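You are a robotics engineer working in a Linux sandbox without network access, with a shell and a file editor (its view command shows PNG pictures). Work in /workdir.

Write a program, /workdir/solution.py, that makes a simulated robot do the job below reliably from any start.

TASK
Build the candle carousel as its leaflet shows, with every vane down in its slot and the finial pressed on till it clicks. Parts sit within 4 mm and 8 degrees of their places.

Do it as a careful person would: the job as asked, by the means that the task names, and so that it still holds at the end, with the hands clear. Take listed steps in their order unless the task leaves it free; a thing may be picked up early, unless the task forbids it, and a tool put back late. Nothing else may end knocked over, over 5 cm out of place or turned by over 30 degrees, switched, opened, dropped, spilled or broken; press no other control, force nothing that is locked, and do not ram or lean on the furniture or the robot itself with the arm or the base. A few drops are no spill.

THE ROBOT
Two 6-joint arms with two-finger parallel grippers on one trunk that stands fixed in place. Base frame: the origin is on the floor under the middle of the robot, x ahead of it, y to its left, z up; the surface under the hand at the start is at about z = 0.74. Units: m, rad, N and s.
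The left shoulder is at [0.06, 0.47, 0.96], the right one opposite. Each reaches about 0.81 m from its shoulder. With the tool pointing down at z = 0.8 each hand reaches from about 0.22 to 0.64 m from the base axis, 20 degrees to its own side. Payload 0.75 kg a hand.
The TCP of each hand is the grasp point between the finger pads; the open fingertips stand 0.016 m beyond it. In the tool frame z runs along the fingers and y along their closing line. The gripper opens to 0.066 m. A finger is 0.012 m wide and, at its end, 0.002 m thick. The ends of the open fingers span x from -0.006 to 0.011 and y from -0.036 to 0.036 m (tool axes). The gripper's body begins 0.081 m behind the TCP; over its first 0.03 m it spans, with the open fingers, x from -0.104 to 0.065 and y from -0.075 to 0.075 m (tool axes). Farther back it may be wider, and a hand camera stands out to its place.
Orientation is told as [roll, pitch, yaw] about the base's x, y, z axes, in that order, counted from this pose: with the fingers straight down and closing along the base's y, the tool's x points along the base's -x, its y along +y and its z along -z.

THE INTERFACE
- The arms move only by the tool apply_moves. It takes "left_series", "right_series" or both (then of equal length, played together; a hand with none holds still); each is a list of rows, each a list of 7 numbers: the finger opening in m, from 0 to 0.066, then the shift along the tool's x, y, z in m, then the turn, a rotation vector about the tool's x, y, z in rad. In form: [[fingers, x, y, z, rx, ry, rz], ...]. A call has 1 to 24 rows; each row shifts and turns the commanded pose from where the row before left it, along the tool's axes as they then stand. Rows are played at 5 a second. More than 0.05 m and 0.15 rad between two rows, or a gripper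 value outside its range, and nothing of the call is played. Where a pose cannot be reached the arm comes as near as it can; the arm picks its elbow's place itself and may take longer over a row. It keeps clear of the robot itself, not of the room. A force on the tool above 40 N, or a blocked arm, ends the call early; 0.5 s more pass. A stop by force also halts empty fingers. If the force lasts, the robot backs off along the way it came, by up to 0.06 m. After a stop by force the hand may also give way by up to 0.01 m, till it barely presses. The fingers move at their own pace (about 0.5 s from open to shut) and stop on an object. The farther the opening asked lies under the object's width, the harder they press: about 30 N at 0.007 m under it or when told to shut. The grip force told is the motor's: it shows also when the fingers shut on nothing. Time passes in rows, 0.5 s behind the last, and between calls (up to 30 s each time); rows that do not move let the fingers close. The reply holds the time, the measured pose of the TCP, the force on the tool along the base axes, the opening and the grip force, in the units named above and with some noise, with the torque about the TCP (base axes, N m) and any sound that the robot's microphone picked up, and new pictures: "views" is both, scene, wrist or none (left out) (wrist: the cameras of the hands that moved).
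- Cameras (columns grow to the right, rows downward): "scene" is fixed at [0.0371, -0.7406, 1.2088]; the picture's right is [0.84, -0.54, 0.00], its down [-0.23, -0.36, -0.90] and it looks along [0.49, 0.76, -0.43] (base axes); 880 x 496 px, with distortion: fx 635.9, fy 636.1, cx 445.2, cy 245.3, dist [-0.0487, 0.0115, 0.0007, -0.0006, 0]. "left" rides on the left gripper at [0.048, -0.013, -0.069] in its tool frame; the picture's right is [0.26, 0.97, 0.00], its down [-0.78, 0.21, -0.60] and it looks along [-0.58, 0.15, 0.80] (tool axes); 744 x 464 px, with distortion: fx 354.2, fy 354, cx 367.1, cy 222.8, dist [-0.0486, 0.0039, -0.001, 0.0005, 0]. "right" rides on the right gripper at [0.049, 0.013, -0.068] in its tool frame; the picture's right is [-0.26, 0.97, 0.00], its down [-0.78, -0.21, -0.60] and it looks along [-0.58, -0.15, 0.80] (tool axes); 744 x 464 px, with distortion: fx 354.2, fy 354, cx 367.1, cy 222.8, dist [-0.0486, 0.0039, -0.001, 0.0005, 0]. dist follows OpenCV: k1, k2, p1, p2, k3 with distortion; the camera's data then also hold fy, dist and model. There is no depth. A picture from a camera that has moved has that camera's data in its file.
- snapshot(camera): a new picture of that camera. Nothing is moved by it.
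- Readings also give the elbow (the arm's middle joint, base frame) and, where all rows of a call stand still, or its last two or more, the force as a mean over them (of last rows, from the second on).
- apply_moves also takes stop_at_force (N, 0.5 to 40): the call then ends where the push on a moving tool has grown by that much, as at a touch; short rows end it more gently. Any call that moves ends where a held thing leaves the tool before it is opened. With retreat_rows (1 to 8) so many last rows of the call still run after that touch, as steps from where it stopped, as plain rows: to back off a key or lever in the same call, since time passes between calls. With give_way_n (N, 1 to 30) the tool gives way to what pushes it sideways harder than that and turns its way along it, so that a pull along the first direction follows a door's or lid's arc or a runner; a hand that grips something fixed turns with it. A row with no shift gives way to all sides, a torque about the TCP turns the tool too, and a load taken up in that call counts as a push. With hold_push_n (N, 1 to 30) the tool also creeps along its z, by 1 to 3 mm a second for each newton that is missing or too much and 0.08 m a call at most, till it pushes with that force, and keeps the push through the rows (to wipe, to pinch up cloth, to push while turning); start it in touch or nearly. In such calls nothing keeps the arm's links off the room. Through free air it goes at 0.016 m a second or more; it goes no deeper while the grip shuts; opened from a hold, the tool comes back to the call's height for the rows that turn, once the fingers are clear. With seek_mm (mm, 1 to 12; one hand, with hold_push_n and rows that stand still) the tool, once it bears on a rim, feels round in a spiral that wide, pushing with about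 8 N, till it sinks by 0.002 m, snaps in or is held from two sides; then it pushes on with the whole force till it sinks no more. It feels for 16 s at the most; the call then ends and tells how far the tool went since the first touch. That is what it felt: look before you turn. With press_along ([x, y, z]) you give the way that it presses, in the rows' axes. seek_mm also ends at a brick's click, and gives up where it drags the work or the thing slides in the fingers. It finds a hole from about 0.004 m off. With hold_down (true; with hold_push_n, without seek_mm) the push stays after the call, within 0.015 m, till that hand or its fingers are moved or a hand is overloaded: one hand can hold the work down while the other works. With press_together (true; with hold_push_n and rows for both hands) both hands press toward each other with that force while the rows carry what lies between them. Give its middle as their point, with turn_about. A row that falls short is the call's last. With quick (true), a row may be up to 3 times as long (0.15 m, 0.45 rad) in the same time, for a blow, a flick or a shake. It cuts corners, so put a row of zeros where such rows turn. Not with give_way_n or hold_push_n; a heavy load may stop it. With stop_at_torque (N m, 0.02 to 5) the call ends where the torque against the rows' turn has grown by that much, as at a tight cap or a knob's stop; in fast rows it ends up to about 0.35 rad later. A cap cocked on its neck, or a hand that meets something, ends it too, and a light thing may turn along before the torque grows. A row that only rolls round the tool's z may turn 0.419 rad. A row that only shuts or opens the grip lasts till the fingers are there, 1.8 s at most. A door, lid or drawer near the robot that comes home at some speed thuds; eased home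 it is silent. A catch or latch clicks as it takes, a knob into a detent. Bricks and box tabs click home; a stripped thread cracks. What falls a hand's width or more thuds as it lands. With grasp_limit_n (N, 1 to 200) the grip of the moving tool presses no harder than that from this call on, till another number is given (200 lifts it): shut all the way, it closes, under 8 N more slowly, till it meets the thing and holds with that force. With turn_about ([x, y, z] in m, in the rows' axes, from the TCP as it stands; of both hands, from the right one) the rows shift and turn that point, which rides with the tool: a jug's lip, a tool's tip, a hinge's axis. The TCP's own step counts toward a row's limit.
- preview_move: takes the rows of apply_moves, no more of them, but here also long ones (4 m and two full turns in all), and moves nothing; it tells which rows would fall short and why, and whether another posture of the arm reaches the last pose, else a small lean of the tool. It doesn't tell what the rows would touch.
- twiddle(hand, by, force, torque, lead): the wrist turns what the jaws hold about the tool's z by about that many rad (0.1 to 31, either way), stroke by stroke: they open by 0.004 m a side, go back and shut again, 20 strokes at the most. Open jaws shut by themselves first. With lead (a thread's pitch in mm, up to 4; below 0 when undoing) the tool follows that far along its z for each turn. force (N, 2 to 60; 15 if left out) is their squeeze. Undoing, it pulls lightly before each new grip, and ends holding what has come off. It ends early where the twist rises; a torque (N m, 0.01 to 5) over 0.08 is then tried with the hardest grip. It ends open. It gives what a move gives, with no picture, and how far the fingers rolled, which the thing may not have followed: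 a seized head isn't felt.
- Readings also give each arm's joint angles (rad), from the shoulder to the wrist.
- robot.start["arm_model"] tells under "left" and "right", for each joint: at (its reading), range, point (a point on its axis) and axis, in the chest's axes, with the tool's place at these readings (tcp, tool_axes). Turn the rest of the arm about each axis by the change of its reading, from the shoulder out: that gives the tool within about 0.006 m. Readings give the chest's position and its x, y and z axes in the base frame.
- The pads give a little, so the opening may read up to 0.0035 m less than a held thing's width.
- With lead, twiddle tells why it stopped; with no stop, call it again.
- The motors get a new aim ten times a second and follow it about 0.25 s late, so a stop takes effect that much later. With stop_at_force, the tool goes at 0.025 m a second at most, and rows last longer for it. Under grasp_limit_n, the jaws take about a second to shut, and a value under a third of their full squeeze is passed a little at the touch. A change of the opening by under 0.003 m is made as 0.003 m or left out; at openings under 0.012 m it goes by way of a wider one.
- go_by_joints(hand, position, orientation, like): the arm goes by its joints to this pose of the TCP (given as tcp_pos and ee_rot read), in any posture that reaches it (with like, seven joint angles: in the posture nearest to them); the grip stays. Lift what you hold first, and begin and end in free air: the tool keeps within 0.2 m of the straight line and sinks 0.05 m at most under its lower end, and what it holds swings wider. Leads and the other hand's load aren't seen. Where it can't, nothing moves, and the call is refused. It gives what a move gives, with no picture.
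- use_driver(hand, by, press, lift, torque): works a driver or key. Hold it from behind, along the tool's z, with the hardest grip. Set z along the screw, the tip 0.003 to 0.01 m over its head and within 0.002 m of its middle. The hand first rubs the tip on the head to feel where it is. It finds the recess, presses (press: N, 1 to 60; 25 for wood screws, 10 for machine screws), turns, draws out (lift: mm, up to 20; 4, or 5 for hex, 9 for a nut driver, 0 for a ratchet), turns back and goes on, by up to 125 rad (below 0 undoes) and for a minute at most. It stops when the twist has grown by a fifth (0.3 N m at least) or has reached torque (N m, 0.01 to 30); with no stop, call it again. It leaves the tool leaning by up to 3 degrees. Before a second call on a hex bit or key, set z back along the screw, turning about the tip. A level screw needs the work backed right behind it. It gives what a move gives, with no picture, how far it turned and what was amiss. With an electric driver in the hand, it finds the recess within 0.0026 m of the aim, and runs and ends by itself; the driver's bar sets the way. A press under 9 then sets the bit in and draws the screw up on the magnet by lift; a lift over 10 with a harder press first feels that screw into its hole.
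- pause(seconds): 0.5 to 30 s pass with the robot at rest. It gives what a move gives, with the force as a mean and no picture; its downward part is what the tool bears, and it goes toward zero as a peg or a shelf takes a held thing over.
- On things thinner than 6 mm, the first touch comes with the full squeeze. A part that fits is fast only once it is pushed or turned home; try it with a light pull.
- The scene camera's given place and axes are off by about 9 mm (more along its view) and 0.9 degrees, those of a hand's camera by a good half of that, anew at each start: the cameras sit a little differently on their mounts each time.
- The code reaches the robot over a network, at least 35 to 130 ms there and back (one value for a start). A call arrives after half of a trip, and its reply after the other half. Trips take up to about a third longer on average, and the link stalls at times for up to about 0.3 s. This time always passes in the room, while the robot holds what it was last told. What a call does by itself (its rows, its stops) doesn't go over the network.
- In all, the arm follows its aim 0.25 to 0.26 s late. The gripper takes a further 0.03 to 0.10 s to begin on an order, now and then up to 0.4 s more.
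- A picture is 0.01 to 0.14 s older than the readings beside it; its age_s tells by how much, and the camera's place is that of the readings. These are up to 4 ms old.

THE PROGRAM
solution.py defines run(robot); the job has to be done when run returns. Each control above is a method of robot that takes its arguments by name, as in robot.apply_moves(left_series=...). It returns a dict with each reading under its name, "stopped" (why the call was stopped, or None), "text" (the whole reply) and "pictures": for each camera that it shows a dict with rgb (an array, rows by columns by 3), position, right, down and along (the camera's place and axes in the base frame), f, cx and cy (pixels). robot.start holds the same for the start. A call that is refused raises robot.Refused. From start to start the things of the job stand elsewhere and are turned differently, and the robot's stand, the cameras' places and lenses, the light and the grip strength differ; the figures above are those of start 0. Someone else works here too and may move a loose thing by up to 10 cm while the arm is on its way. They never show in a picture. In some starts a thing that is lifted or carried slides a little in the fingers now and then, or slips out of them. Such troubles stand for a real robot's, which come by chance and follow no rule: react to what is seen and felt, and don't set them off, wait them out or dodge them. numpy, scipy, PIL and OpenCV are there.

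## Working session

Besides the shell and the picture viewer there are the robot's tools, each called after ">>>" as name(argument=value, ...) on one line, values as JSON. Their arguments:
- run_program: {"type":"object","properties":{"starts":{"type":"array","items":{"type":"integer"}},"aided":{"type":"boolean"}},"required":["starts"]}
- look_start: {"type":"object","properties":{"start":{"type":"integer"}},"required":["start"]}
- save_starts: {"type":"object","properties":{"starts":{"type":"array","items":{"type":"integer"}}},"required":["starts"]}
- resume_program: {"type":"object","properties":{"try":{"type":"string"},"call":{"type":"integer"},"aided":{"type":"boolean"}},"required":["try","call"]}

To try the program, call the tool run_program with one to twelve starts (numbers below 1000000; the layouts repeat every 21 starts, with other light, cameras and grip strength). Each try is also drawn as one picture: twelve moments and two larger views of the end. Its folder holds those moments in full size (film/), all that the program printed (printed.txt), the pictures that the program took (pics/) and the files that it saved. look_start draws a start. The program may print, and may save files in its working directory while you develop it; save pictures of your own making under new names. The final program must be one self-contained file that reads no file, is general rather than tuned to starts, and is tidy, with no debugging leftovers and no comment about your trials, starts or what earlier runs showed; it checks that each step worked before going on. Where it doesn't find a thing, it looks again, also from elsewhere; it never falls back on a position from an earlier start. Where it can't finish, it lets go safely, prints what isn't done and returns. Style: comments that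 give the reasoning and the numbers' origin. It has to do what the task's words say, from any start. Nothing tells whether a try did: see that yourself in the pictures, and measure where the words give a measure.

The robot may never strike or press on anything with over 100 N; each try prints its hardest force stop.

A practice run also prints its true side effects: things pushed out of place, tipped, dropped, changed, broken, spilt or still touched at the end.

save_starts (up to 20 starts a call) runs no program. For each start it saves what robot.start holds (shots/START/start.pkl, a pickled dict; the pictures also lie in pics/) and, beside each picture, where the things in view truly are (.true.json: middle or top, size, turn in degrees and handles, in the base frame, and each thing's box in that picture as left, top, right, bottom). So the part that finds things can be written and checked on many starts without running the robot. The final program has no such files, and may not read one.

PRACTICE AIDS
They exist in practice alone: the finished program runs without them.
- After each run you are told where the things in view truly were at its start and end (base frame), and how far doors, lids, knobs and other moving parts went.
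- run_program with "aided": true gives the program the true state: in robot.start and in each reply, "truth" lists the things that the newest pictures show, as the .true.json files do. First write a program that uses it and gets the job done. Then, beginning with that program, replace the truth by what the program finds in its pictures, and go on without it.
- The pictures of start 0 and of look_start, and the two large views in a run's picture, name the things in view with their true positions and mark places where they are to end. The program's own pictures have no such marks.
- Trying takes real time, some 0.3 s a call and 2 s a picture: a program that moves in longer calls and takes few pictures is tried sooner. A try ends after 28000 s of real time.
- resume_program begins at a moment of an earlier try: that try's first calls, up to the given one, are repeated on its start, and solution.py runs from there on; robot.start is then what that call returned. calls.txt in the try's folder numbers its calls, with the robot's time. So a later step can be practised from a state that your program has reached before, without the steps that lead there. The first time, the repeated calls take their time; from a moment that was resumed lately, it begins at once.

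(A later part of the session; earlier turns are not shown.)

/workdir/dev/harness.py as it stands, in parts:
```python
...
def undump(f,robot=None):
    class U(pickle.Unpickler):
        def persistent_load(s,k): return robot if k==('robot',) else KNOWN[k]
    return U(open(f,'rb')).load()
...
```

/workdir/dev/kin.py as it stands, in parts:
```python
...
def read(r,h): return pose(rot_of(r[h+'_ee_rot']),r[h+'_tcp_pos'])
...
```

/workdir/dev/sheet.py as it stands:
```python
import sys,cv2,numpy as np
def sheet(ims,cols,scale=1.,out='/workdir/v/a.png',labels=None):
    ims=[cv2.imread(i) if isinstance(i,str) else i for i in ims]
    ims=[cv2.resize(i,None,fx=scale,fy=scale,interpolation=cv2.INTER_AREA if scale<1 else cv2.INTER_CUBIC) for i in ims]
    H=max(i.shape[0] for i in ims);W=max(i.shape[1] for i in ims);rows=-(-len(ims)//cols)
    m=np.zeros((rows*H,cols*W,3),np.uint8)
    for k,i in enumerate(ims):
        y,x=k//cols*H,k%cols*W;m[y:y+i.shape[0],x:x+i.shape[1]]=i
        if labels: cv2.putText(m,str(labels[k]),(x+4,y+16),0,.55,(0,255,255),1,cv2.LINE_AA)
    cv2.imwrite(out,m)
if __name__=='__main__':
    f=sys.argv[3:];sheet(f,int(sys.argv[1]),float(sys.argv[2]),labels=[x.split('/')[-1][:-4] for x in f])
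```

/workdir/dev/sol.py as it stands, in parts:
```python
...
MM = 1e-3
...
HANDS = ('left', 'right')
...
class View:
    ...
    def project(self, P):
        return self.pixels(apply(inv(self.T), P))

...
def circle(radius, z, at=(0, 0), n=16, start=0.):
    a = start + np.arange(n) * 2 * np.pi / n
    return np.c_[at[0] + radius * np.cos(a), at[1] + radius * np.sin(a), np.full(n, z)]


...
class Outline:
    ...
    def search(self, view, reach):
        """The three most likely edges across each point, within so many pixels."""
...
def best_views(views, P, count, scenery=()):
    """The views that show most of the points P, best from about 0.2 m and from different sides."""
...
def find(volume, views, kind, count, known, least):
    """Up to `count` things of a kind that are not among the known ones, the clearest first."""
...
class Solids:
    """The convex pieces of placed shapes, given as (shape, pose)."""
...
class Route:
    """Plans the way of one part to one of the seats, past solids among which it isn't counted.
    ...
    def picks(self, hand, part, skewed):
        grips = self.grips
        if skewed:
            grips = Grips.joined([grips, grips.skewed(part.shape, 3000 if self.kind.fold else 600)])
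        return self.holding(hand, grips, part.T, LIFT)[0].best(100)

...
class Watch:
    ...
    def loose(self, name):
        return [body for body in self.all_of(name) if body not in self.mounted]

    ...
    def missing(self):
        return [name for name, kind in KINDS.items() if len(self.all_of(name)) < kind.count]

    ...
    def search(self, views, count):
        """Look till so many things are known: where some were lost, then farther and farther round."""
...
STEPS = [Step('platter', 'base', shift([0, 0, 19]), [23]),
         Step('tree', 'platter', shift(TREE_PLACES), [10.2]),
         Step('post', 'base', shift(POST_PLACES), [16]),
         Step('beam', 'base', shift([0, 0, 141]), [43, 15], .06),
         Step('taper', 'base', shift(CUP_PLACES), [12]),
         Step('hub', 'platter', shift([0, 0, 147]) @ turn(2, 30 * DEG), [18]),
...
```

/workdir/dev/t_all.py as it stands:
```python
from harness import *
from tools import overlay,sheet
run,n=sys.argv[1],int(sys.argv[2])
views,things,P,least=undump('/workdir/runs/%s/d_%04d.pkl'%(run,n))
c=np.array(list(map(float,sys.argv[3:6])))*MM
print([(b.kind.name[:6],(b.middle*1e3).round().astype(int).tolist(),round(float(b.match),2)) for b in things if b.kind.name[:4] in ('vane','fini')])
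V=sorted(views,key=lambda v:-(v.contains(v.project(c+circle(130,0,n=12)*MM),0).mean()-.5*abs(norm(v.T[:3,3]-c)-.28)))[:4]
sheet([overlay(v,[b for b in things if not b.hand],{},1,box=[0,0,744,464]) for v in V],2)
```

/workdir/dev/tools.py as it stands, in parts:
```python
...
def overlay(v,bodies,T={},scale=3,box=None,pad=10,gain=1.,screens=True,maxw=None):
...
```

```bash
cd /workdir && ls -d runs/02[0-3]* runs/01[89]* | tr '\n' ' '; du -sh runs; df -h /workdir | tail -1; cat src/30_shape.py | sed -n 1,200p
```

```text
runs/018_start2 runs/019_start2 runs/020_start2 runs/021_start2 runs/022_start0 runs/022_start1 runs/022_start2 runs/022_start3 runs/022_start4 runs/022_start5 runs/022_start6 runs/022_start7 runs/022_start8 runs/022_start9 runs/023_start3 7.1G	runs
/dev/vda        252G  8.7G   73G  11% /
# ---------------------------------------------------------------------------------------------
# Shapes: their outlines as a camera sees them, what they hide, and points on their surface
# ---------------------------------------------------------------------------------------------

MOST_PLANES = 18


def spaced(length, step):
    n = max(1, int(round(length / step)))
    return (np.arange(n) + .5) / n


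def spread_out(P, count):
    """Indices of points that cover the given ones evenly."""
    chosen, gap = [], norm(P - P.mean(0))
    for _ in range(min(count, len(P))):
        chosen.append(gap.argmax())
        gap = np.minimum(gap if len(chosen) > 1 else np.inf, norm(P - P[chosen[-1]]))
    return chosen


class Piece:
    """Part of a shape. Rows of `edges`: point, direction, the two faces' normals, colour."""

    def __init__(self):
        self.edges, self.limbs, self.hulls, self.skin = [], [], [], []

    def add_edge(self, P, along, n1, n2, colour):
        self.edges.append(np.hstack(np.broadcast_arrays(P, along, n1, n2) + (np.full((len(P), 1), colour),)))

    def add_skin(self, P, normal, colour):
        self.skin.append(np.hstack(np.broadcast_arrays(P, normal) + (np.full((len(P), 1), colour),)))


class Turned(Piece):
    """A solid of revolution; the profile (radius, height) runs outwards, up and back in."""

    def __init__(self, colour, profile, at=(0, 0, 0), step=1.5):
        super().__init__()
        at, profile = np.array(at, float), np.array(profile, float)
        steps = np.diff(profile, axis=0)
        normals = unit(steps[:, ::-1] * [1, -1])

        def ring(radius, height, fractions):
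            out = np.c_[np.cos(2 * np.pi * fractions), np.sin(2 * np.pi * fractions), 0 * fractions]
            return at + radius * out + height * EZ, out

        for k, ((r, z), (dr, dz), (nr, nz)) in enumerate(zip(profile, steps, normals)):
            if k and r > 0 and angle_between(np.r_[normals[k - 1], 0], [nr, nz, 0]) > 25 * DEG:
                P, out = ring(r, z, spaced(max(2 * np.pi * r, 10 * step), step))
                before = normals[k - 1, 0] * out + normals[k - 1, 1] * EZ
                self.add_edge(P, cross(EZ, out), before, nr * out + nz * EZ, colour)
            if dz > 0:
                for t in spaced(np.hypot(dr, dz), step):
                    self.limbs.append([at[0], at[1], at[2] + z + t * dz, r + t * dr, nr, nz, colour])
                corners = np.arange(16) / 16
                self.hulls.append(np.vstack([ring(r, z, corners)[0], ring(r + dr, z + dz, corners)[0]]))
            if dz >= 0:
                for t in spaced(np.hypot(dr, dz), 2 * step):
                    P, out = ring(r + t * dr, z + t * dz, spaced(max(2 * np.pi * (r + t * dr), 12 * step), 2 * step))
                    self.add_skin(P, nr * out + nz * EZ, colour)


class Solid(Piece):
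    """The convex solid round the given corners."""

    def __init__(self, colour, corners, step=1.5):
        super().__init__()
        corners = np.array(corners, float)
        hull = ConvexHull(corners)
        self.hulls.append(corners)
        normals = hull.equations[:, :3]
        for i, (face, neighbours) in enumerate(zip(hull.simplices, hull.neighbors)):
            for k, j in enumerate(neighbours):
                if j > i and angle_between(normals[i], normals[j]) > 1 * DEG:
                    a, b = corners[np.delete(face, k)]
                    self.add_edge(a + np.outer(spaced(norm(b - a), step), b - a), unit(b - a),
                                  normals[i], normals[j], colour)
        for plane in distinct(hull.equations):
            u = unit(cross(plane[:3], EX if abs(plane[0]) < .9 else EY))
            axes = np.array([u, cross(plane[:3], u)])
            flat = corners[abs(corners @ plane[:3] + plane[3]) < 1e-3] @ axes.T
            if len(flat):
                spans = [lo + (hi - lo) * spaced(hi - lo, 2 * step) for lo, hi in zip(flat.min(0), flat.max(0))]
                P = np.c_[tuple(grid(*spans))] @ axes - plane[3] * plane[:3]
                self.add_skin(P[(P @ normals.T + hull.equations[:, 3]).max(1) < 1e-3], plane[:3], colour)


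class Hole(Piece):
    """The rim of a hole in a level face; its corners run anticlockwise seen from outside."""

    def __init__(self, colour, corners, facing=EZ, step=1.5):
        super().__init__()
        corners = np.array(corners, float)
        for a, b in zip(corners, np.roll(corners, -1, 0)):
            along = unit(b - a)
            self.add_edge(a + np.outer(spaced(norm(b - a), step), b - a), along, facing, cross(facing, along), colour)


def distinct(planes):
    return planes[np.unique(planes.round(4) + 0., axis=0, return_index=True)[1]]


def box(x, y, z):
    return np.array(list(itertools.product(x, y, z)), float)


def circle(radius, z, at=(0, 0), n=16, start=0.):
    a = start + np.arange(n) * 2 * np.pi / n
    return np.c_[at[0] + radius * np.cos(a), at[1] + radius * np.sin(a), np.full(n, z)]


class Shape:
    """A rigid thing made of pieces. These are given in millimetres, and kept in metres."""

    def __init__(self, *pieces, feelers=256):
        def gather(name, width, lengths):
            rows = np.vstack([np.zeros((0, width))] + [r for p in pieces for r in getattr(p, name)])
            rows[:, :lengths] *= MM
            return rows

        self.edges, self.limbs, self.skin = gather('edges', 13, 3), gather('limbs', 7, 4), gather('skin', 7, 3)
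        self.hulls = hulls = [h * MM for p in pieces for h in p.hulls]
        self.corners, self.feelers = np.vstack(hulls), feelers
        self.planes = np.tile([0, 0, 0, -1.], (len(hulls), MOST_PLANES, 1))
        for planes, corners in zip(self.planes, hulls):
            found = distinct(ConvexHull(corners / MM).equations) * [1, 1, 1, MM]
            planes[:len(found)] = found
        self.centres = np.array([(h.min(0) + h.max(0)) / 2 for h in hulls])
        self.radii = np.array([norm(h - c).max() for h, c in zip(hulls, self.centres)])
        self.middle = (self.corners.min(0) + self.corners.max(0)) / 2
        self.radius = norm(self.corners - self.middle).max()
        # What lies inside another piece is no part of the surface.
        self.edges = self.edges[self.distance(self.edges[:, :3]) > -.2 * MM]
        self.skin = self.skin[self.distance(self.skin[:, :3] + .4 * MM * self.skin[:, 3:6]) > 0]

    @cached_property
    def bunches(self):
        """So many `feelers` spread over the surface, in bunches of 16, with their bounding balls."""
        P = np.vstack([self.corners, self.edges[:, :3], self.skin[:, :3]])
        corners = np.unique(self.corners, axis=0)[:self.feelers // 4 * (not len(self.limbs))]
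        P = np.vstack([corners, P[spread_out(P, self.feelers - len(corners))]])
        P = np.resize(P, (1, self.feelers, 3))
        while P.shape[1] > 16:
            P = np.array([B[np.argsort(B[:, np.ptp(B, axis=0).argmax()])] for B in P]).reshape(2 * len(P), -1, 3)
        centres = (P.min(1) + P.max(1)) / 2
        return P, centres, norm(P - centres[:, None]).max(1)

    def distance(self, P):
        """Signed distance of points from the surface (too small, if anything, near corners)."""
        nearest = np.full(P.shape[:-1], np.inf)
        for planes in self.planes:
            planes = planes[norm(planes[:, :3]) > 0]
            nearest = np.minimum(nearest, (P @ planes[:, :3].T + planes[:, 3]).max(-1))
        return nearest

    def outline(self, eye):
        """Edges that face the eye: points, directions, outward normals, colours, and whether
        each borders on the background rather than on another face."""
        P, along, n1, n2 = (self.edges[:, k:k + 3] for k in (0, 3, 6, 9))
        to_eye = unit(eye - P)
        c1, c2 = (n1 * to_eye).sum(1), (n2 * to_eye).sum(1)
        border = c1 * c2 < 0
        # A face seen almost edge-on puts two edges on one another; the inner one is left out.
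        keep = border | ((np.minimum(c1, c2) > .2) & ((n1 * n2).sum(1) < .8))
        found = [(P[keep], along[keep], (n1 + n2)[keep], self.edges[keep, 12], border[keep])]
        axis, radius, nr, nz, colour = self.limbs[:, :3], *self.limbs[:, 3:].T
        to_eye = eye - axis
        cosine = (radius - to_eye[:, 2] * nz / nr) / np.maximum(norm(to_eye[:, :2]), 1e-6)
        keep = abs(cosine) < .98
        for side in (1, -1):
            a = heading(to_eye[keep]) + side * np.arccos(cosine[keep])
            out = np.c_[np.cos(a), np.sin(a), 0 * a]
            normal = nr[keep, None] * out + nz[keep, None] * EZ
            found.append((axis[keep] + radius[keep, None] * out, cross(normal, cross(EZ, out)), normal,
                          colour[keep], np.ones(len(a), bool)))
        return [np.concatenate(column) for column in zip(*found)]

    def hides(self, P, eye, margin=-.12 * MM):
        """Which points are hidden from the eye by this shape, grown by the margin."""
        hidden = np.zeros(len(P), bool)
        ray = P - eye
        length, to_centre = norm(ray), self.centres - eye
        ahead = np.clip(ray @ to_centre.T / length[:, None], 0, length[:, None])
        aside = (to_centre ** 2).sum(1) - 2 * ahead * (ray @ to_centre.T) / length[:, None] + ahead ** 2
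        i, k = np.nonzero(aside < (self.radii + max(margin, 0)) ** 2)
        if len(i):
            height = (self.planes[..., :3] @ eye + self.planes[..., 3] - margin)[k]
            slope = (self.planes[k, :, :3] @ ray[i, :, None])[..., 0]
            with np.errstate(divide='ignore', invalid='ignore'):
                at = -height / slope
            enter = np.where(slope < 0, at, 0).max(1)
            leave = np.where(slope > 0, at, 1).min(1)
            hidden[i[np.maximum(enter, 0) < np.minimum(leave, 1)]] = True
        return hidden
```

```bash
cd /workdir && cat > dev/t_feas.py <<'E'
from harness import *
def first(s):
    run='024' if s>=10 else '022'
    return undump(sorted(glob.glob('/workdir/runs/%s_start%d/ck_*.pkl'%(run,s)))[0])
def ghost(job,upto):
    """solids of the carousel built up to (not including) step index, loose parts of those steps gone"""
    P={'base':job.base.T};placed=[];gone=set()
    for st in STEPS[:upto]:
        gone.add(st.kind.name)
        for T in P[st.support]@st.seats: placed.append((st.kind.shape,T));P[st.kind.name]=T
    return placed,gone,P
def solids(job,upto,part,wary):
    placed,gone,P=ghost(job,upto)
    return Solids(placed+[(b.shape,b.T) for b in job.things+job.around+wary*job.doubtful if b is not part and (not b.kind or b.kind.name not in gone-{'vane'})])
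def cost(job,sol,part,skewed):
    r=Route(job.arms,part.kind,sol,np.eye(4)[None],0,[],0)
    return min(r.picks(h,part,skewed).cost.min(initial=99) for h in HANDS)
if __name__=='__main__':
  for s in map(int,sys.argv[1:]):
    job=first(s);print('==',s,'base',job.base.T[:2,3]*1e3,'missing',job.missing())
    for k,st in enumerate(STEPS):
        if k==6: continue
        for part in job.loose(st.kind.name):
            c=cost(job,solids(job,k,part,True),part,False)
            if c>3:
                print('  ',part.kind.name,part.middle*1e3,'x',part.T[:3,0].round(1).tolist(),'up',part.T[2,:3].round(2).tolist(),'due:',*['%.1f'%cost(job,solids(job,k,part,w),part,sk) for w,sk in((1,0),(1,1),(0,1))],' start:',*['%.1f'%cost(job,solids(job,0,part,w),part,sk) for w,sk in((1,0),(1,1),(0,1))],flush=True)
E
(./py dev/t_feas.py 0 1 2 3 4 5 6 7 8 9 10 > /tmp/f1.txt 2>&1 &  sleep 3; python dev/t_feas.py 11 12 13 14 15 16 17 18 19 20 > /tmp/f2.txt 2>&1; wait); cat /tmp/f1.txt /tmp/f2.txt
```

```text
Traceback (most recent call last):
  File "/workdir/dev/t_feas.py", line 20, in <module>
    job=first(s);print('==',s,'base',job.base.T[:2,3]*1e3,'missing',job.missing())
  File "/workdir/dev/t_feas.py", line 4, in first
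    return undump(sorted(glob.glob('/workdir/runs/%s_start%d/ck_*.pkl'%(run,s)))[0])
                  ~~~~~~~~~~~~~~~~~~~~~~~~~~~~~~~~~~~~~~~~~~~~~~~~~~~~~~~~~~~~~~^^^
IndexError: list index out of range
== 11 base [437.4 -71.9] missing []
   beam [262.1 -71.2 753.1] x [-1.0, 0.0, -0.0] up [-0.0, -0.0, 1.0] due: 99.0 4.7 2.0  start: 99.0 5.0 2.0
   vane [585.3 246.  752.6] x [-0.7, 0.7, -0.0] up [-0.01, -0.77, 0.64] due: 99.0 1.5 1.6  start: 99.0 1.7 1.8
   vane [567.2 125.2 759.5] x [0.9, 0.3, 0.1] up [0.13, -0.98, 0.15] due: 99.0 3.6 4.1  start: 99.0 4.1 3.7
== 12 base [481.6 131. ] missing []
   tree [665.4 -43.9 760.9] x [-0.1, -0.7, 0.6] up [0.65, -0.74, 0.19] due: 3.2 3.2 3.2  start: 3.2 3.2 3.2
   vane [361.  442.  761.6] x [-1.0, 0.2, 0.1] up [0.13, -0.99, 0.12] due: 3.9 3.9 1.6  start: 3.9 3.9 1.6
== 13 base [486.9  74.1] missing []
   vane [649.7  67.4 751.6] x [-0.3, -0.9, 0.2] up [0.16, -0.99, -0.01] due: 99.0 99.0 99.0  start: 99.0 99.0 99.0
== 14 base [434.4  28.9] missing []
   beam [259.1  29.6 752.1] x [1.0, -0.0, 0.0] up [0.0, 0.0, 1.0] due: 99.0 3.2 1.5  start: 99.0 3.4 1.5
   vane [566.9 270.9 747.7] x [0.8, -0.5, -0.3] up [-0.3, -0.63, 0.71] due: 99.0 1.5 0.1  start: 4.7 1.9 0.1
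   vane [413.5 362.8 757. ] x [1.0, -0.1, -0.1] up [-0.14, -0.49, 0.86] due: 99.0 2.9 0.1  start: 99.0 2.7 0.1
   vane [236.6 372.9 753.5] x [1.0, 0.2, 0.0] up [0.03, -0.86, 0.51] due: 99.0 99.0 5.2  start: 99.0 99.0 99.0
== 15 base [486.4  32.9] missing []
   vane [286.3 310.9 760.3] x [0.2, -1.0, -0.0] up [-0.03, -0.58, 0.81] due: 99.0 99.0 99.0  start: 99.0 99.0 99.0
   vane [575.8 248.  753.9] x [1.0, 0.1, 0.1] up [0.12, -0.98, 0.16] due: 3.8 2.5 2.7  start: 2.0 2.0 2.0
== 16 base [488.9  30.2] missing []
   vane [604.4 370.9 750.1] x [0.9, -0.3, -0.3] up [-0.28, -0.52, 0.81] due: 99.0 5.0 0.1  start: 99.0 3.5 0.1
   vane [541.7 213.4 757.7] x [0.7, 0.7, 0.1] up [0.13, -0.98, 0.17] due: 99.0 3.4 3.4  start: 3.6 3.1 3.2
   vane [423.5 331.5 759.9] x [1.0, -0.1, -0.1] up [-0.05, -0.52, 0.85] due: 99.0 1.9 0.1  start: 99.0 1.9 0.1
== 17 base [490.5 -69.7] missing []
   vane [623.2 203.9 756.7] x [0.0, 1.0, 0.1] up [0.13, -0.98, 0.16] due: 99.0 6.2 4.1  start: 99.0 99.0 4.4
   vane [666.5  65.7 749.4] x [-0.4, -0.9, 0.2] up [0.18, -0.98, -0.01] due: 99.0 99.0 99.0  start: 99.0 99.0 99.0
== 18 base [479.6  29.7] missing []
   vane [540.3 420.2 752.7] x [1.0, 0.3, -0.1] up [-0.07, 0.49, -0.87] due: 99.0 99.0 1.9  start: 99.0 99.0 1.9
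== 19 base [536.  126.2] missing []
   vane [411.7 449.3 757.2] x [-0.6, 0.7, 0.1] up [0.14, -0.98, 0.12] due: 3.7 3.3 1.5  start: 3.7 3.1 1.5
   finial [673.5 131.8 755.2] x [0.7, 0.5, 0.5] up [0.51, -0.85, 0.12] due: 99.0 99.0 99.0  start: 2.4 2.4 2.4
== 20 base [492.7 -20.1] missing []
   vane [532.1 312.3 760. ] x [0.5, 0.8, 0.1] up [0.12, -0.98, 0.17] due: 4.1 2.8 2.9  start: 4.1 2.9 2.9
   vane [318.1 134.9 760.1] x [-0.9, 0.3, 0.1] up [0.14, -0.97, 0.19] due: 99.0 4.2 5.1  start: 99.0 5.3 5.5
   finial [633.3 138.2 758.8] x [0.4, -0.2, -0.9] up [-0.88, 0.46, 0.11] due: 3.2 3.2 3.2  start: 3.2 3.2 3.2
```

```bash
cd /workdir && for s in 0 1 2 3 4 5 6 7 8 9; do echo $s $(ls runs/022_start$s | grep -c ck_) $(ls runs/022_start$s | grep ck_ | head -1) $(tail -2 runs/022_start$s/log.txt | cut -c1-120); done; cat dev/main_solution.py; ls dev
```

```text
0 0 138 404 cpu 41 138 404 mounted 0 troubles 0
1 38 ck_0188.pkl 1436 3634 cpu 258 1436 3634 mounted 11 troubles 9
2 39 ck_0042.pkl 1667 5381 cpu 162 1667 5381 mounted 13 troubles 9
3 48 ck_0042.pkl 952 2122 cpu 141 952 2122 mounted 16 troubles 9
4 52 ck_0042.pkl 1262 3083 cpu 143 1262 3083 mounted 18 troubles 9
5 0 106 299 cpu 43 106 299 mounted 0 troubles 0
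6 46 ck_0042.pkl 1140 2464 cpu 215 1140 2464 mounted 19 troubles 3
7 0 42 112 cpu 37 42 112 mounted 0 troubles 0
8 18 ck_0042.pkl 446 1231 cpu 68 446 1231 mounted 3 troubles 9
9 45 ck_0180.pkl 1400 3531 cpu 461 1400 3531 mounted 16 troubles 9
import sys;sys.path.insert(0,'/workdir/dev')
from harness import *
def run(robot):
    job,resumed=start(robot);STATE['most']=12;STATE['quiet']=True
    def f():
        if not resumed: job.survey()
        job.build();job.finish()
    guarded(f)
    log('mounted',len(job.mounted)-1,'troubles',STATE.get('t',0),show=True)
__pycache__
ba.py
calall.py
colours.py
crops.py
det.py
devrig.py
drv.py
ed.py
findall.py
fitkin.py
fuse.py
harness.py
kin.py
listfound.py
main_solution.py
mv.py
old.py
s.py
scene.py
servolog.py
sheet.py
showfound.py
showlog.py
showm.py
sol.py
summ.py
survey.py
t1.py
t2.py
t_all.py
t_det.py
t_det2.py
t_det3.py
t_feas.py
t_hub.py
t_miss.py
t_miss2.py
t_post.py
t_track.py
t_why.py
tools.py
truthfit.py
way.py
why.py
```

```bash
cd /workdir && cat > /tmp/a.py <<'E'
from harness import *
from tools import overlay,sheet
ims=[];lab=[]
for s,c in ((13,(649,67,750)),(14,(236,372,750)),(15,(286,311,760)),(17,(650,110,750)),(18,(540,420,750)),(19,(673,131,755))):
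    f=sorted(glob.glob('/workdir/runs/024_start%d/d_*.pkl'%s))[0];views,things,P,least=undump(f);c=np.array(c)*MM
    job=undump(sorted(glob.glob('/workdir/runs/024_start%d/ck_*.pkl'%s))[0])
    V=best_views(views,c+circle(40,0,n=12)*MM,1)
    for v in V:
        u=np.clip(v.project(c[None])[0].astype(int),(150,110),(594,354))
        ims.append(overlay(v,[b for b in job.things if b.kind.name in('vane','finial','vane rack')],{},1.7,box=[u[0]-150,u[1]-110,u[0]+150,u[1]+110]));lab.append(str(s))
sheet(ims,3,labels=lab)
E
./py /tmp/a.py
```

```text
(no output)
```

View /workdir/v/a.png

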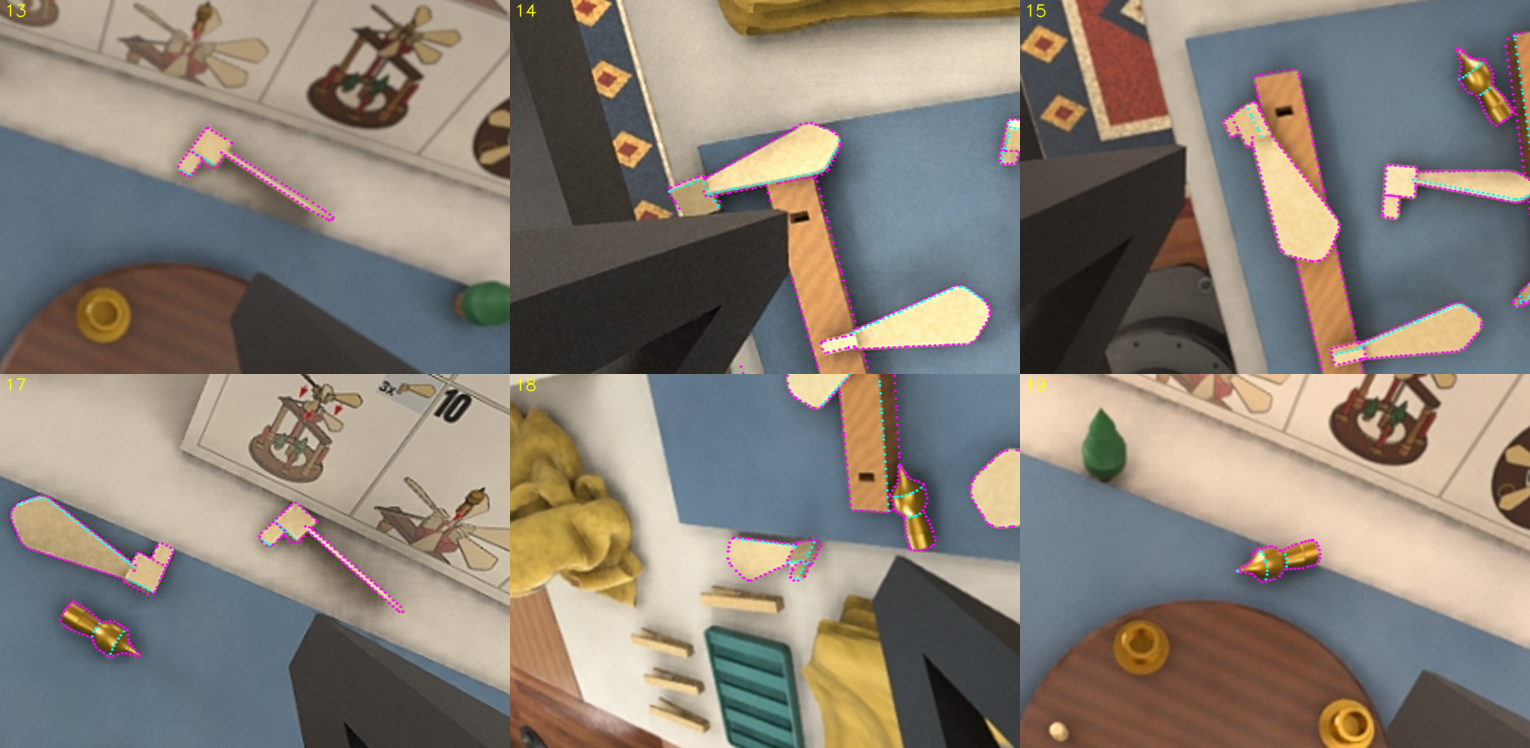

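```bash
cd /workdir && sed -n 1,228p src/55_find.py
```

```text
# ---------------------------------------------------------------------------------------------
# Finding things: colours of several views meet in a volume, shapes are searched for in it, and
# the edges in the pictures decide
# ---------------------------------------------------------------------------------------------

TABLE = .74
DICE = np.random.default_rng(0)


class Kind:
    """A sort of thing. It is the same after 1 / `fold` of a turn about its z axis (0: after any
    turn); `likes` are the moves that colours alone may not tell apart."""

    def __init__(self, name, shape, count, fold, likes=(), fixed=False):
        self.name, self.shape, self.count, self.fold, self.fixed = name, shape, count, fold, fixed
        self.likes, self.turns = [np.eye(4), *likes], turn(2, np.linspace(0, 2 * np.pi, fold or 48, False))
        self.marks = shape.skin[spread_out(shape.skin[:, :3], 20), :3]
        # Probes want a colour just inside the shape, and not 6 mm outside. White is the table's too.
        colours, areas = np.unique(shape.skin[shape.skin[:, 6] != WHITE, 6], return_counts=True)
        rows = []
        for colour, share in zip(colours, areas ** .5 / (areas ** .5).sum()):
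            skin = shape.skin[shape.skin[:, 6] == colour]
            for depth, worth, count in ((-1 * MM, 1, 48), (6 * MM, -.7, 32)):
                P = skin[:, :3] + depth * skin[:, 3:6]
                P = P[shape.distance(P) > depth - 1 * MM]
                P = P[spread_out(P, int(count * share) + 4)]
                rows.append(np.c_[P, np.full((len(P), 2), (colour, worth * share / len(P)))])
        rows = np.vstack(rows)
        self.probes, self.colours, self.worths = rows[:, :3], rows[:, 3].astype(int), rows[:, 4]

    def spread(self, distance):
        """The spread of a pose whose points may all be off by about that distance."""
        squares = ((self.shape.corners - self.shape.middle) ** 2).mean(0)
        turns = np.minimum(distance / np.sqrt(squares.sum() - squares), .3)
        return np.r_[distance, distance, distance, turns * ((.02, .02, 1) if self.fixed else 1)]


class Volume:
    """How well each cell of a box in the room agrees with each colour in the views."""

    STEP = 3 * MM

    def __init__(self, views, low, high, known, mat):
        self.mat = mat
        self.low, self.size = np.array(low), np.ceil((np.array(high) - low) / self.STEP).astype(int)
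        self.agree = np.zeros((BLUE, *self.size), np.uint8)
        charts = [self.chart(view, known) for view in views]
        for layer in range(1, self.size[0] - 1, 8):
            cells = np.stack(grid(np.arange(layer, min(layer + 8, self.size[0] - 1)),
                                  *[np.arange(1, n - 1) for n in self.size[1:]]), -1)
            votes = np.zeros((len(cells), len(COLOURS)), np.int16)
            for view, chart in zip(views, charts):
                uv = view.project(self.low + self.STEP * cells)
                i = np.nonzero(view.contains(uv))[0]
                votes[i] += chart[(uv[i, 1] / 2 + .25).astype(int), (uv[i, 0] / 2 + .25).astype(int)]
                # Where mat or table show through in most views, there is nothing.
                alive = votes @ np.where(np.isin(COLOURS, (BLUE, WHITE)), 1, -1) < 1.8 * 255
                cells, votes = cells[alive], votes[alive]
            # Another thing's colour tells less against a cell than mat or table: it may only hide it.
            against = (votes @ np.where(np.isin(COLOURS, (BLUE, WHITE)), 2, 1))[:, None] - votes + 1.5 * 255
            self.agree[(slice(None), *cells.T)] = (255. * votes / (votes + against)).T[:BLUE]
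        # No part of the kit but the base makes a patch that is 8 cm wide.
        for colour in (RED, ORANGE, GREEN, CREAM, BRASS):
            patch = ndimage.grey_dilation(ndimage.grey_opening(self.agree[colour, :, :, :10].max(2), 27), 5)
            self.agree[colour] -= np.minimum(self.agree[colour], patch[..., None])
        for body in known:
            self.explain(body)

    @staticmethod
    def chart(view, known):
        """The chance of each colour at half the picture's size; none where a gripper is, and none of
        a known thing's main colour where that thing is."""
        chart = COLOUR_TABLE[colour_index(view.smooth)]
        chart = cv2.resize(chart, None, fx=.5, fy=.5, interpolation=cv2.INTER_AREA)
        for body in known:
            covered = np.zeros(chart.shape[:2], np.uint8)
            for uv in (view.project(apply(body.T, hull)) for hull in body.shape.hulls):
                if view.contains(uv).any():
                    cv2.fillConvexPoly(covered, cv2.convexHull(np.int32(uv / 2 + .25)), 1)
            chart[cv2.dilate(covered, None) > 0, np.bincount(body.shape.skin[:, 6].astype(int)).argmax()] = 0
        rows, columns = (np.arange(n // 8) * 8 + 3.5 for n in view.size[::-1])
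        eye = view.T[:3, 3]
        free = unhidden(eye + .6 * view.rays(np.stack(grid(rows, columns)[::-1], -1)), eye, view.grippers())
        free = ndimage.binary_erosion(free.reshape(len(rows), -1), border_value=1)
        return chart * cv2.resize(free.astype(np.uint8), chart.shape[1::-1], interpolation=cv2.INTER_NEAREST)[..., None]

    def cells(self, P):
        index = np.clip(((P - self.low) / self.STEP + .5).astype(int), 0, self.size - 1)
        return tuple(np.moveaxis(index, -1, 0))

    def explain(self, body):
        """Clear the cells that a found thing accounts for, and those that it screens from above."""
        P = apply(body.T, body.shape.corners)
        low, high = self.cells(P.min(0) - 12 * MM), self.cells(P.max(0) + 6 * MM)
        cells = np.stack(grid(*[np.arange(a, b + 1) for a, b in zip(low, high)]), -1)
        P, back = self.low + self.STEP * cells, inv(body.T)
        cells = cells[np.minimum(*[body.shape.distance(apply(back, P + h * EZ)) for h in (0, 5 * MM)]) < 4 * MM]
        for colour in np.unique(body.shape.skin[:, 6]).astype(int):
            self.agree[(colour, *cells.T)] //= 4

    def score(self, kind, T):
        P = apply(T, kind.probes)
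        # Things rest on the table, or on something low.
        afloat = np.maximum(P[:, kind.worths > 0, 2].min(1) - TABLE - .03, 0)
        # The kit keeps near the mat, while cloths and leaflets of like colours lie farther out.
        beyond = (abs(apply(inv(self.mat[0]), P.mean(1))[:, :2]) - self.mat[1:]).max(1) if self.mat else 0
        agreement = self.agree[(kind.colours, *self.cells(P))] @ kind.worths / 255
        return agreement * np.interp(beyond, (.02, .07), (1, .6)) - 15 * afloat

    def climb(self, kind, T, steps, stride):
        """Improve each of the poses by random steps; gives them with their scores, best first."""
        T, value, middle = T.copy(), self.score(kind, T), shift(kind.shape.middle)
        scale = kind.spread(stride)
        for _ in range(steps):
            move = DICE.normal(size=(len(T), 6)) * (DICE.random((len(T), 6)) < .5) * scale
            new = T @ middle @ twist(move) @ inv(middle)
            gained = self.score(kind, new)
            T[gained >= value], value = new[gained >= value], np.maximum(gained, value)
        return T[np.argsort(-value)], np.sort(value)[::-1]

    def seeds(self, kind):
        """Random poses that put a probe on a cell of its colour; large patches get few of them."""
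        pairs = [np.zeros((0, 6))]
        for colour in np.unique(kind.colours):
            hot = self.low + self.STEP * np.argwhere(self.agree[colour, :, :, :24] > 90)
            if len(hot):
                _, place, crowd = np.unique((hot[:, :2] // .04) @ [1, 1000], return_inverse=True, return_counts=True)
                chance, n = 1 / (crowd[place] + 150), 16000 // len(set(kind.colours))
                probes = kind.probes[(kind.colours == colour) & (kind.worths > 0)]
                pairs.append(np.c_[DICE.choice(hot, n, p=chance / chance.sum()), DICE.choice(probes, n)])
        pairs = np.vstack(pairs)
        R = turn(2, DICE.uniform(-np.pi, np.pi, len(pairs)))
        if len(pairs) and not kind.fixed:
            R[::3, :3, :3], R[1::3, :3, :3] = (Rotation.random(len(R[k::3]), DICE).as_matrix() for k in (0, 1))
        return shift(pairs[:, :3]) @ R @ shift(-pairs[:, 3:])

    def propose(self, kind, count, avoid):
        """For so many places, the poses in which the kind's probes meet their colours best."""
        T = self.seeds(kind)
        if not len(T):
            return []
        for steps, stride, each, most in ((0, 0, 14, 900), (14, 5 * MM, 5, 300), (25, 3 * MM, 2, 90), (40, 1.5 * MM, 1, 60)):
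            T, value = self.climb(kind, T, steps, stride)
            middles = apply(T, kind.shape.middle[None])[:, 0]
            place = (middles[:, :2] // max(.025, kind.shape.radius / 2)) @ [1, 1000]
            order = np.argsort(place, kind='stable')
            keep = np.sort(order[np.arange(len(T)) - np.searchsorted(place[order], place[order]) < each])[:most]
            T, value, middles = T[keep], value[keep], middles[keep]
        places, taken = [], list(avoid)
        for best in T[value > .12]:
            body = Body(kind.shape, best)
            if len(places) < count and all(overlap(body, other, 7 * MM) < .4 for other in taken):
                taken.append(body)
                likes = [self.climb(kind, np.array([best @ like] * 6), 25, 1.5 * MM) for like in kind.likes]
                likes.sort(key=lambda like: -like[1][0])
                places.append([poses[0] for poses, values in likes if values[0] > .55 * likes[0][1][0]])
        return places


def best_views(views, P, count, scenery=()):
    """The views that show most of the points P, best from about 0.2 m and from different sides."""
    point, rated = P.mean(0), {}
    for view in sorted((v for v in views if v.contains(v.project(P), 4).any()), key=lambda v: norm(v.T[:3, 3] - point))[:24]:
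        eye, far = view.T[:3, 3], norm(view.T[:3, 3] - point) / .2
        screens = view.grippers() + [(body.shape, body.pose(view.stances), -3 * MM) for body in scenery]
        shown = (view.contains(view.project(P), 4) & unhidden(P, eye, screens)).mean()
        if shown > .25:
            rated[view] = shown ** 2 * min(far, far ** -1.5)
    chosen = []
    while rated and len(chosen) < count:
        chosen.append(max(rated, key=rated.get))
        del rated[chosen[-1]]
        for view in rated:
            rated[view] *= min(.4 + angle_between(view.T[:3, 3] - point, chosen[-1].T[:3, 3] - point), 1)
    return chosen


def refine(views, kind, poses, scenery, off=4 * MM):
    """The body, started from each of the poses in turn, that the edges bear out best."""
    near = best_views(views, apply(poses[0], kind.marks), 6, scenery)

    def settled(T, views=near, reaches=(8, 8, 8)):
        body = Body(kind.shape, T, kind=kind)
        for reach in reaches * (len(views) > 1):
            before = body.match
            fit(views, {body: kind.spread(off * reach / 8)}, scenery, reach)
            if body.match < max(.3, before + .04):
                break
        if apply(body.T, kind.shape.corners)[:, 2].min() < TABLE - 6 * MM:
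            body.match, body.merit = body.match / 2, body.merit / 2
        return body

    def best_of(bodies, count=1):
        return sorted(bodies, key=lambda body: -body.merit)[:count]

    best, = best_of(map(settled, poses[:3]))
    for others in (poses, None):
        if best.match < .8 and (others or best.match > .4):
            rough = [settled(T, near[:3], (20,)) for T in others or best.T @ np.array(kind.likes)]
            best, = best_of([best] + [settled(body.T) for body in best_of(rough, 3)])
    if kind.name == 'hub':
        # Its outline is the same upside down; only the further edges of its slots tell the two apart.
        best = max(best, settled(best.T @ kind.likes[-1]), key=lambda body: body.evidence)
    return best


def overlap(a, b, margin=1.5 * MM):
    """The share of a's surface that lies in b, or within the margin of it."""
    if norm(a.middle - b.middle) > a.shape.radius + b.shape.radius:
        return 0.
    return (b.shape.distance(apply(inv(b.T) @ a.T, a.shape.skin[::5, :3])) < margin).mean()


def find(volume, views, kind, count, known, least):
    """Up to `count` things of a kind that are not among the known ones, the clearest first."""
    found, tried, spent = [], [], [body for body in known if body.kind is kind]
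    for needed in np.maximum((.8, .7, .66, .58), least):
        for poses in volume.propose(kind, count - len(found) + 1, spent) if len(found) < count else ():
            tried.append(refine(views, kind, poses, known + found))
            # A place that gave a middling match is worth another try; the others are done with.
            if not .35 < tried[-1].match < .7:
                spent += [tried[-1], Body(kind.shape, poses[0])]
        for body in sorted(tried, key=lambda body: -body.match):
            if (body.match > needed and body.points > 60 and len(found) < count
                    and all(overlap(body, other) < .35 for other in known + found)):
                found.append(body)
                volume.explain(body)
    return found
```

```bash
cd /workdir && python - <<'E'
import glob,re,numpy as np
L=[]
for f in sorted(glob.glob('runs/024_start*/log.txt')):
    ls=open(f).read().splitlines();cur=None
    for i,l in enumerate(ls):
        if ' pick ' in l: cur=l
        if ' handover ' in l: cur=None
        if cur and re.search(r'fingers \w 0.0->',l) and 'straight' in ls[i+1]:
            m=re.findall(r'\[([^\]]*)\]',ls[i+1]);d=np.array(m[0].split(),float);F=np.array(m[1].split(),float)
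            L.append((d[2],np.hypot(*d[:2]),F[2],f[14:16],cur.split()[0],cur.split()[3],cur[cur.find('up'):][:70]))
L.sort()
print(len(L),np.percentile([l[0] for l in L],(1,5,50,95,99)))
for l in L[:8]: print(l)
for l in sorted(L,key=lambda l:-l[1])[:4]: print(l)
E
```

```text
184 [-4.802 -3.07  -0.75   1.1    2.251]
(np.float64(-8.5), np.float64(1.7088007490635062), np.float64(-16.2), '16', '697', 'vane', 'up [-0.  0.  1.] w 2.2 cost 2.5 tilt 45 skew 18 at [32.3  0.9 12.4]')
(np.float64(-5.3), np.float64(1.8973665961010275), np.float64(-3.1), '17', '1181', 'tree', 'up [0. 0. 1.] w 26.0 cost 0.5 tilt 30 skew 0 at [-0.5  0.  15.6]')
(np.float64(-4.7), np.float64(1.96468827043885), np.float64(-1.9), '17', '1221', 'tree', 'up [-0.  0.  1.] w 26.0 cost 0.1 tilt 37 skew 0 at [-0.6  0.  15.7]')
(np.float64(-4.6), np.float64(3.3541019662496843), np.float64(-3.0), '12', '871', 'vane', 'up [ 0.1 -1.   0.2] w 2.2 cost 1.4 tilt 37 skew 0 at [50.1 -0.9 11.4]')
(np.float64(-4.2), np.float64(1.6124515496597098), np.float64(-2.7), '18', '112', 'tree', 'up [ 0. -0.  1.] w 26.0 cost 0.8 tilt 45 skew 0 at [ 0.7  0.  15.8]')
(np.float64(-3.9), np.float64(0.6403124237432849), np.float64(-1.6), '19', '44', 'platter', 'up [0. 0. 1.] w 6.0 cost 0.9 tilt 75 skew 0 at [ -0.   -1.  139.7]')
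(np.float64(-3.9), np.float64(1.16619037896906), np.float64(-2.2), '17', '1112', 'platter', 'up [ 0. -0.  1.] w 6.0 cost 0.0 tilt 30 skew 0 at [ 0.4  0.2 99.1]')
(np.float64(-3.8), np.float64(1.2165525060596438), np.float64(-2.4), '19', '194', 'post', 'up [-0.  0.  1.] w 15.0 cost 0.2 tilt 45 skew 0 at [-0.7  0.  59.3]')
(np.float64(-4.6), np.float64(3.3541019662496843), np.float64(-3.0), '12', '871', 'vane', 'up [ 0.1 -1.   0.2] w 2.2 cost 1.4 tilt 37 skew 0 at [50.1 -0.9 11.4]')
(np.float64(-1.0), np.float64(2.7802877548915688), np.float64(-4.0), '16', '497', 'taper', 'up [-0. -0.  1.] w 12.8 cost 0.2 tilt 52 skew 0 at [ 0.8  0.  53.4]')
(np.float64(-1.0), np.float64(2.5495097567963922), np.float64(-1.4), '20', '1034', 'vane', 'up [ 0.1 -1.   0.2] w 2.2 cost 6.5 tilt 29 skew 32 at [68.5 -0.8 11.5]')
(np.float64(0.2), np.float64(2.4041630560342617), np.float64(-1.0), '20', '986', 'vane', 'up [ 0.1 -1.   0.1] w 2.2 cost 3.9 tilt 19 skew 22 at [68.4 -0.8 11.5]')
```

```bash
cd /workdir && cat dev/t_det.py; grep -n "forget\|pick" runs/024_start17/log.txt | head -8 | cut -c1-150; ./py dev/t_det.py 024_start17 68; python dev/t_det.py 024_start17 101;  python dev/t_all.py 024_start17 101 709 -384 800
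```

```text
from harness import *
from tools import overlay,sheet
run,n=sys.argv[1],int(sys.argv[2])
views,things,P_,least=undump('/workdir/runs/%s/d_%04d.pkl'%(run,n))
if len(sys.argv)>3:
    c=np.array(list(map(float,sys.argv[3:6])))*MM
    near=best_views(views,c+KINDS['vane'].marks*.3,6);ims=[]
    for v in near:
        u=v.project(c[None])[0].astype(int);u=np.clip(u,(120,90),(624,374));ims.append(overlay(v,[],{},2,box=[u[0]-120,u[1]-90,u[0]+120,u[1]+90]))
    sheet(ims,3,labels=['%.2f'%norm(v.T[:3,3]-c) for v in near])
w=Watch.__new__(Watch);w.things=list(things);w.mat=undump(sorted(glob.glob("/workdir/runs/%s/ck_*"%run))[0]).mat if things else None;w.mounted={};t=time.time();k=len(things)
Watch.detect.__closure__
import harness
harness.R=type('R',(),dict(n=0,t=0))
os.chdir('/tmp');w.detect(views,P_,least);print(len(views),'t %.0f'%(time.time()-t),[(b.kind.name,round(b.match,2),(b.middle*1e3).round(),b.T[2,2].round(2)) for b in w.things[k:] if k or b.kind.name in('hub','vane','finial')],w.missing())
2:  44  117  pick platter right [ 591.1 -395.1  746.6] up [ 0. -0.  1.] w 6.0 cost 0.0 tilt 15 skew 0 at [ 0.1  0.2 99. ]
6:  47  152  forget platter [ 590.8 -393.1  829. ]
7:  47  152   TROUBLE the platter is not where it was ['bring', 'pick']
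9: 101  292  forget tree [ 550.8 -261.9  774.2]
28:1112 2939  pick platter right [ 709.7 -384.   739.2] up [ 0. -0.  1.] w 6.0 cost 0.0 tilt 30 skew 0 at [ 0.4  0.2 99.1]
53:1147 3044  pick tree right [ 427.3 -266.4  746.6] up [-0.  0.  1.] w 26.0 cost 1.1 tilt 52 skew 0 at [-1.6  0.  17.7]
79:1181 3117  pick tree right [ 631.5 -139.9  746.5] up [0. 0. 1.] w 26.0 cost 0.5 tilt 30 skew 0 at [-0.5  0.  15.6]
107:1221 3200  pick tree right [ 562.1 -244.7  746.6] up [-0.  0.  1.] w 26.0 cost 0.1 tilt 37 skew 0 at [-0.6  0.  15.7]
8 t 3 [] ['platter']
21 t 12 [] ['platter']
[('vane r', [455, 181, 756], 0.89), ('vane r', [305, 180, 755], 0.74), ('finial', [575, 176, 755], 0.93), ('vane', [465, 127, 758], 0.97), ('vane', [300, 89, 757], 0.97), ('vane', [623, 204, 757], 0.94), ('vane', [346, 180, 767], 0.94), ('vane', [346, 250, 767], 0.9), ('vane', [667, 66, 749], 0.85)]
```

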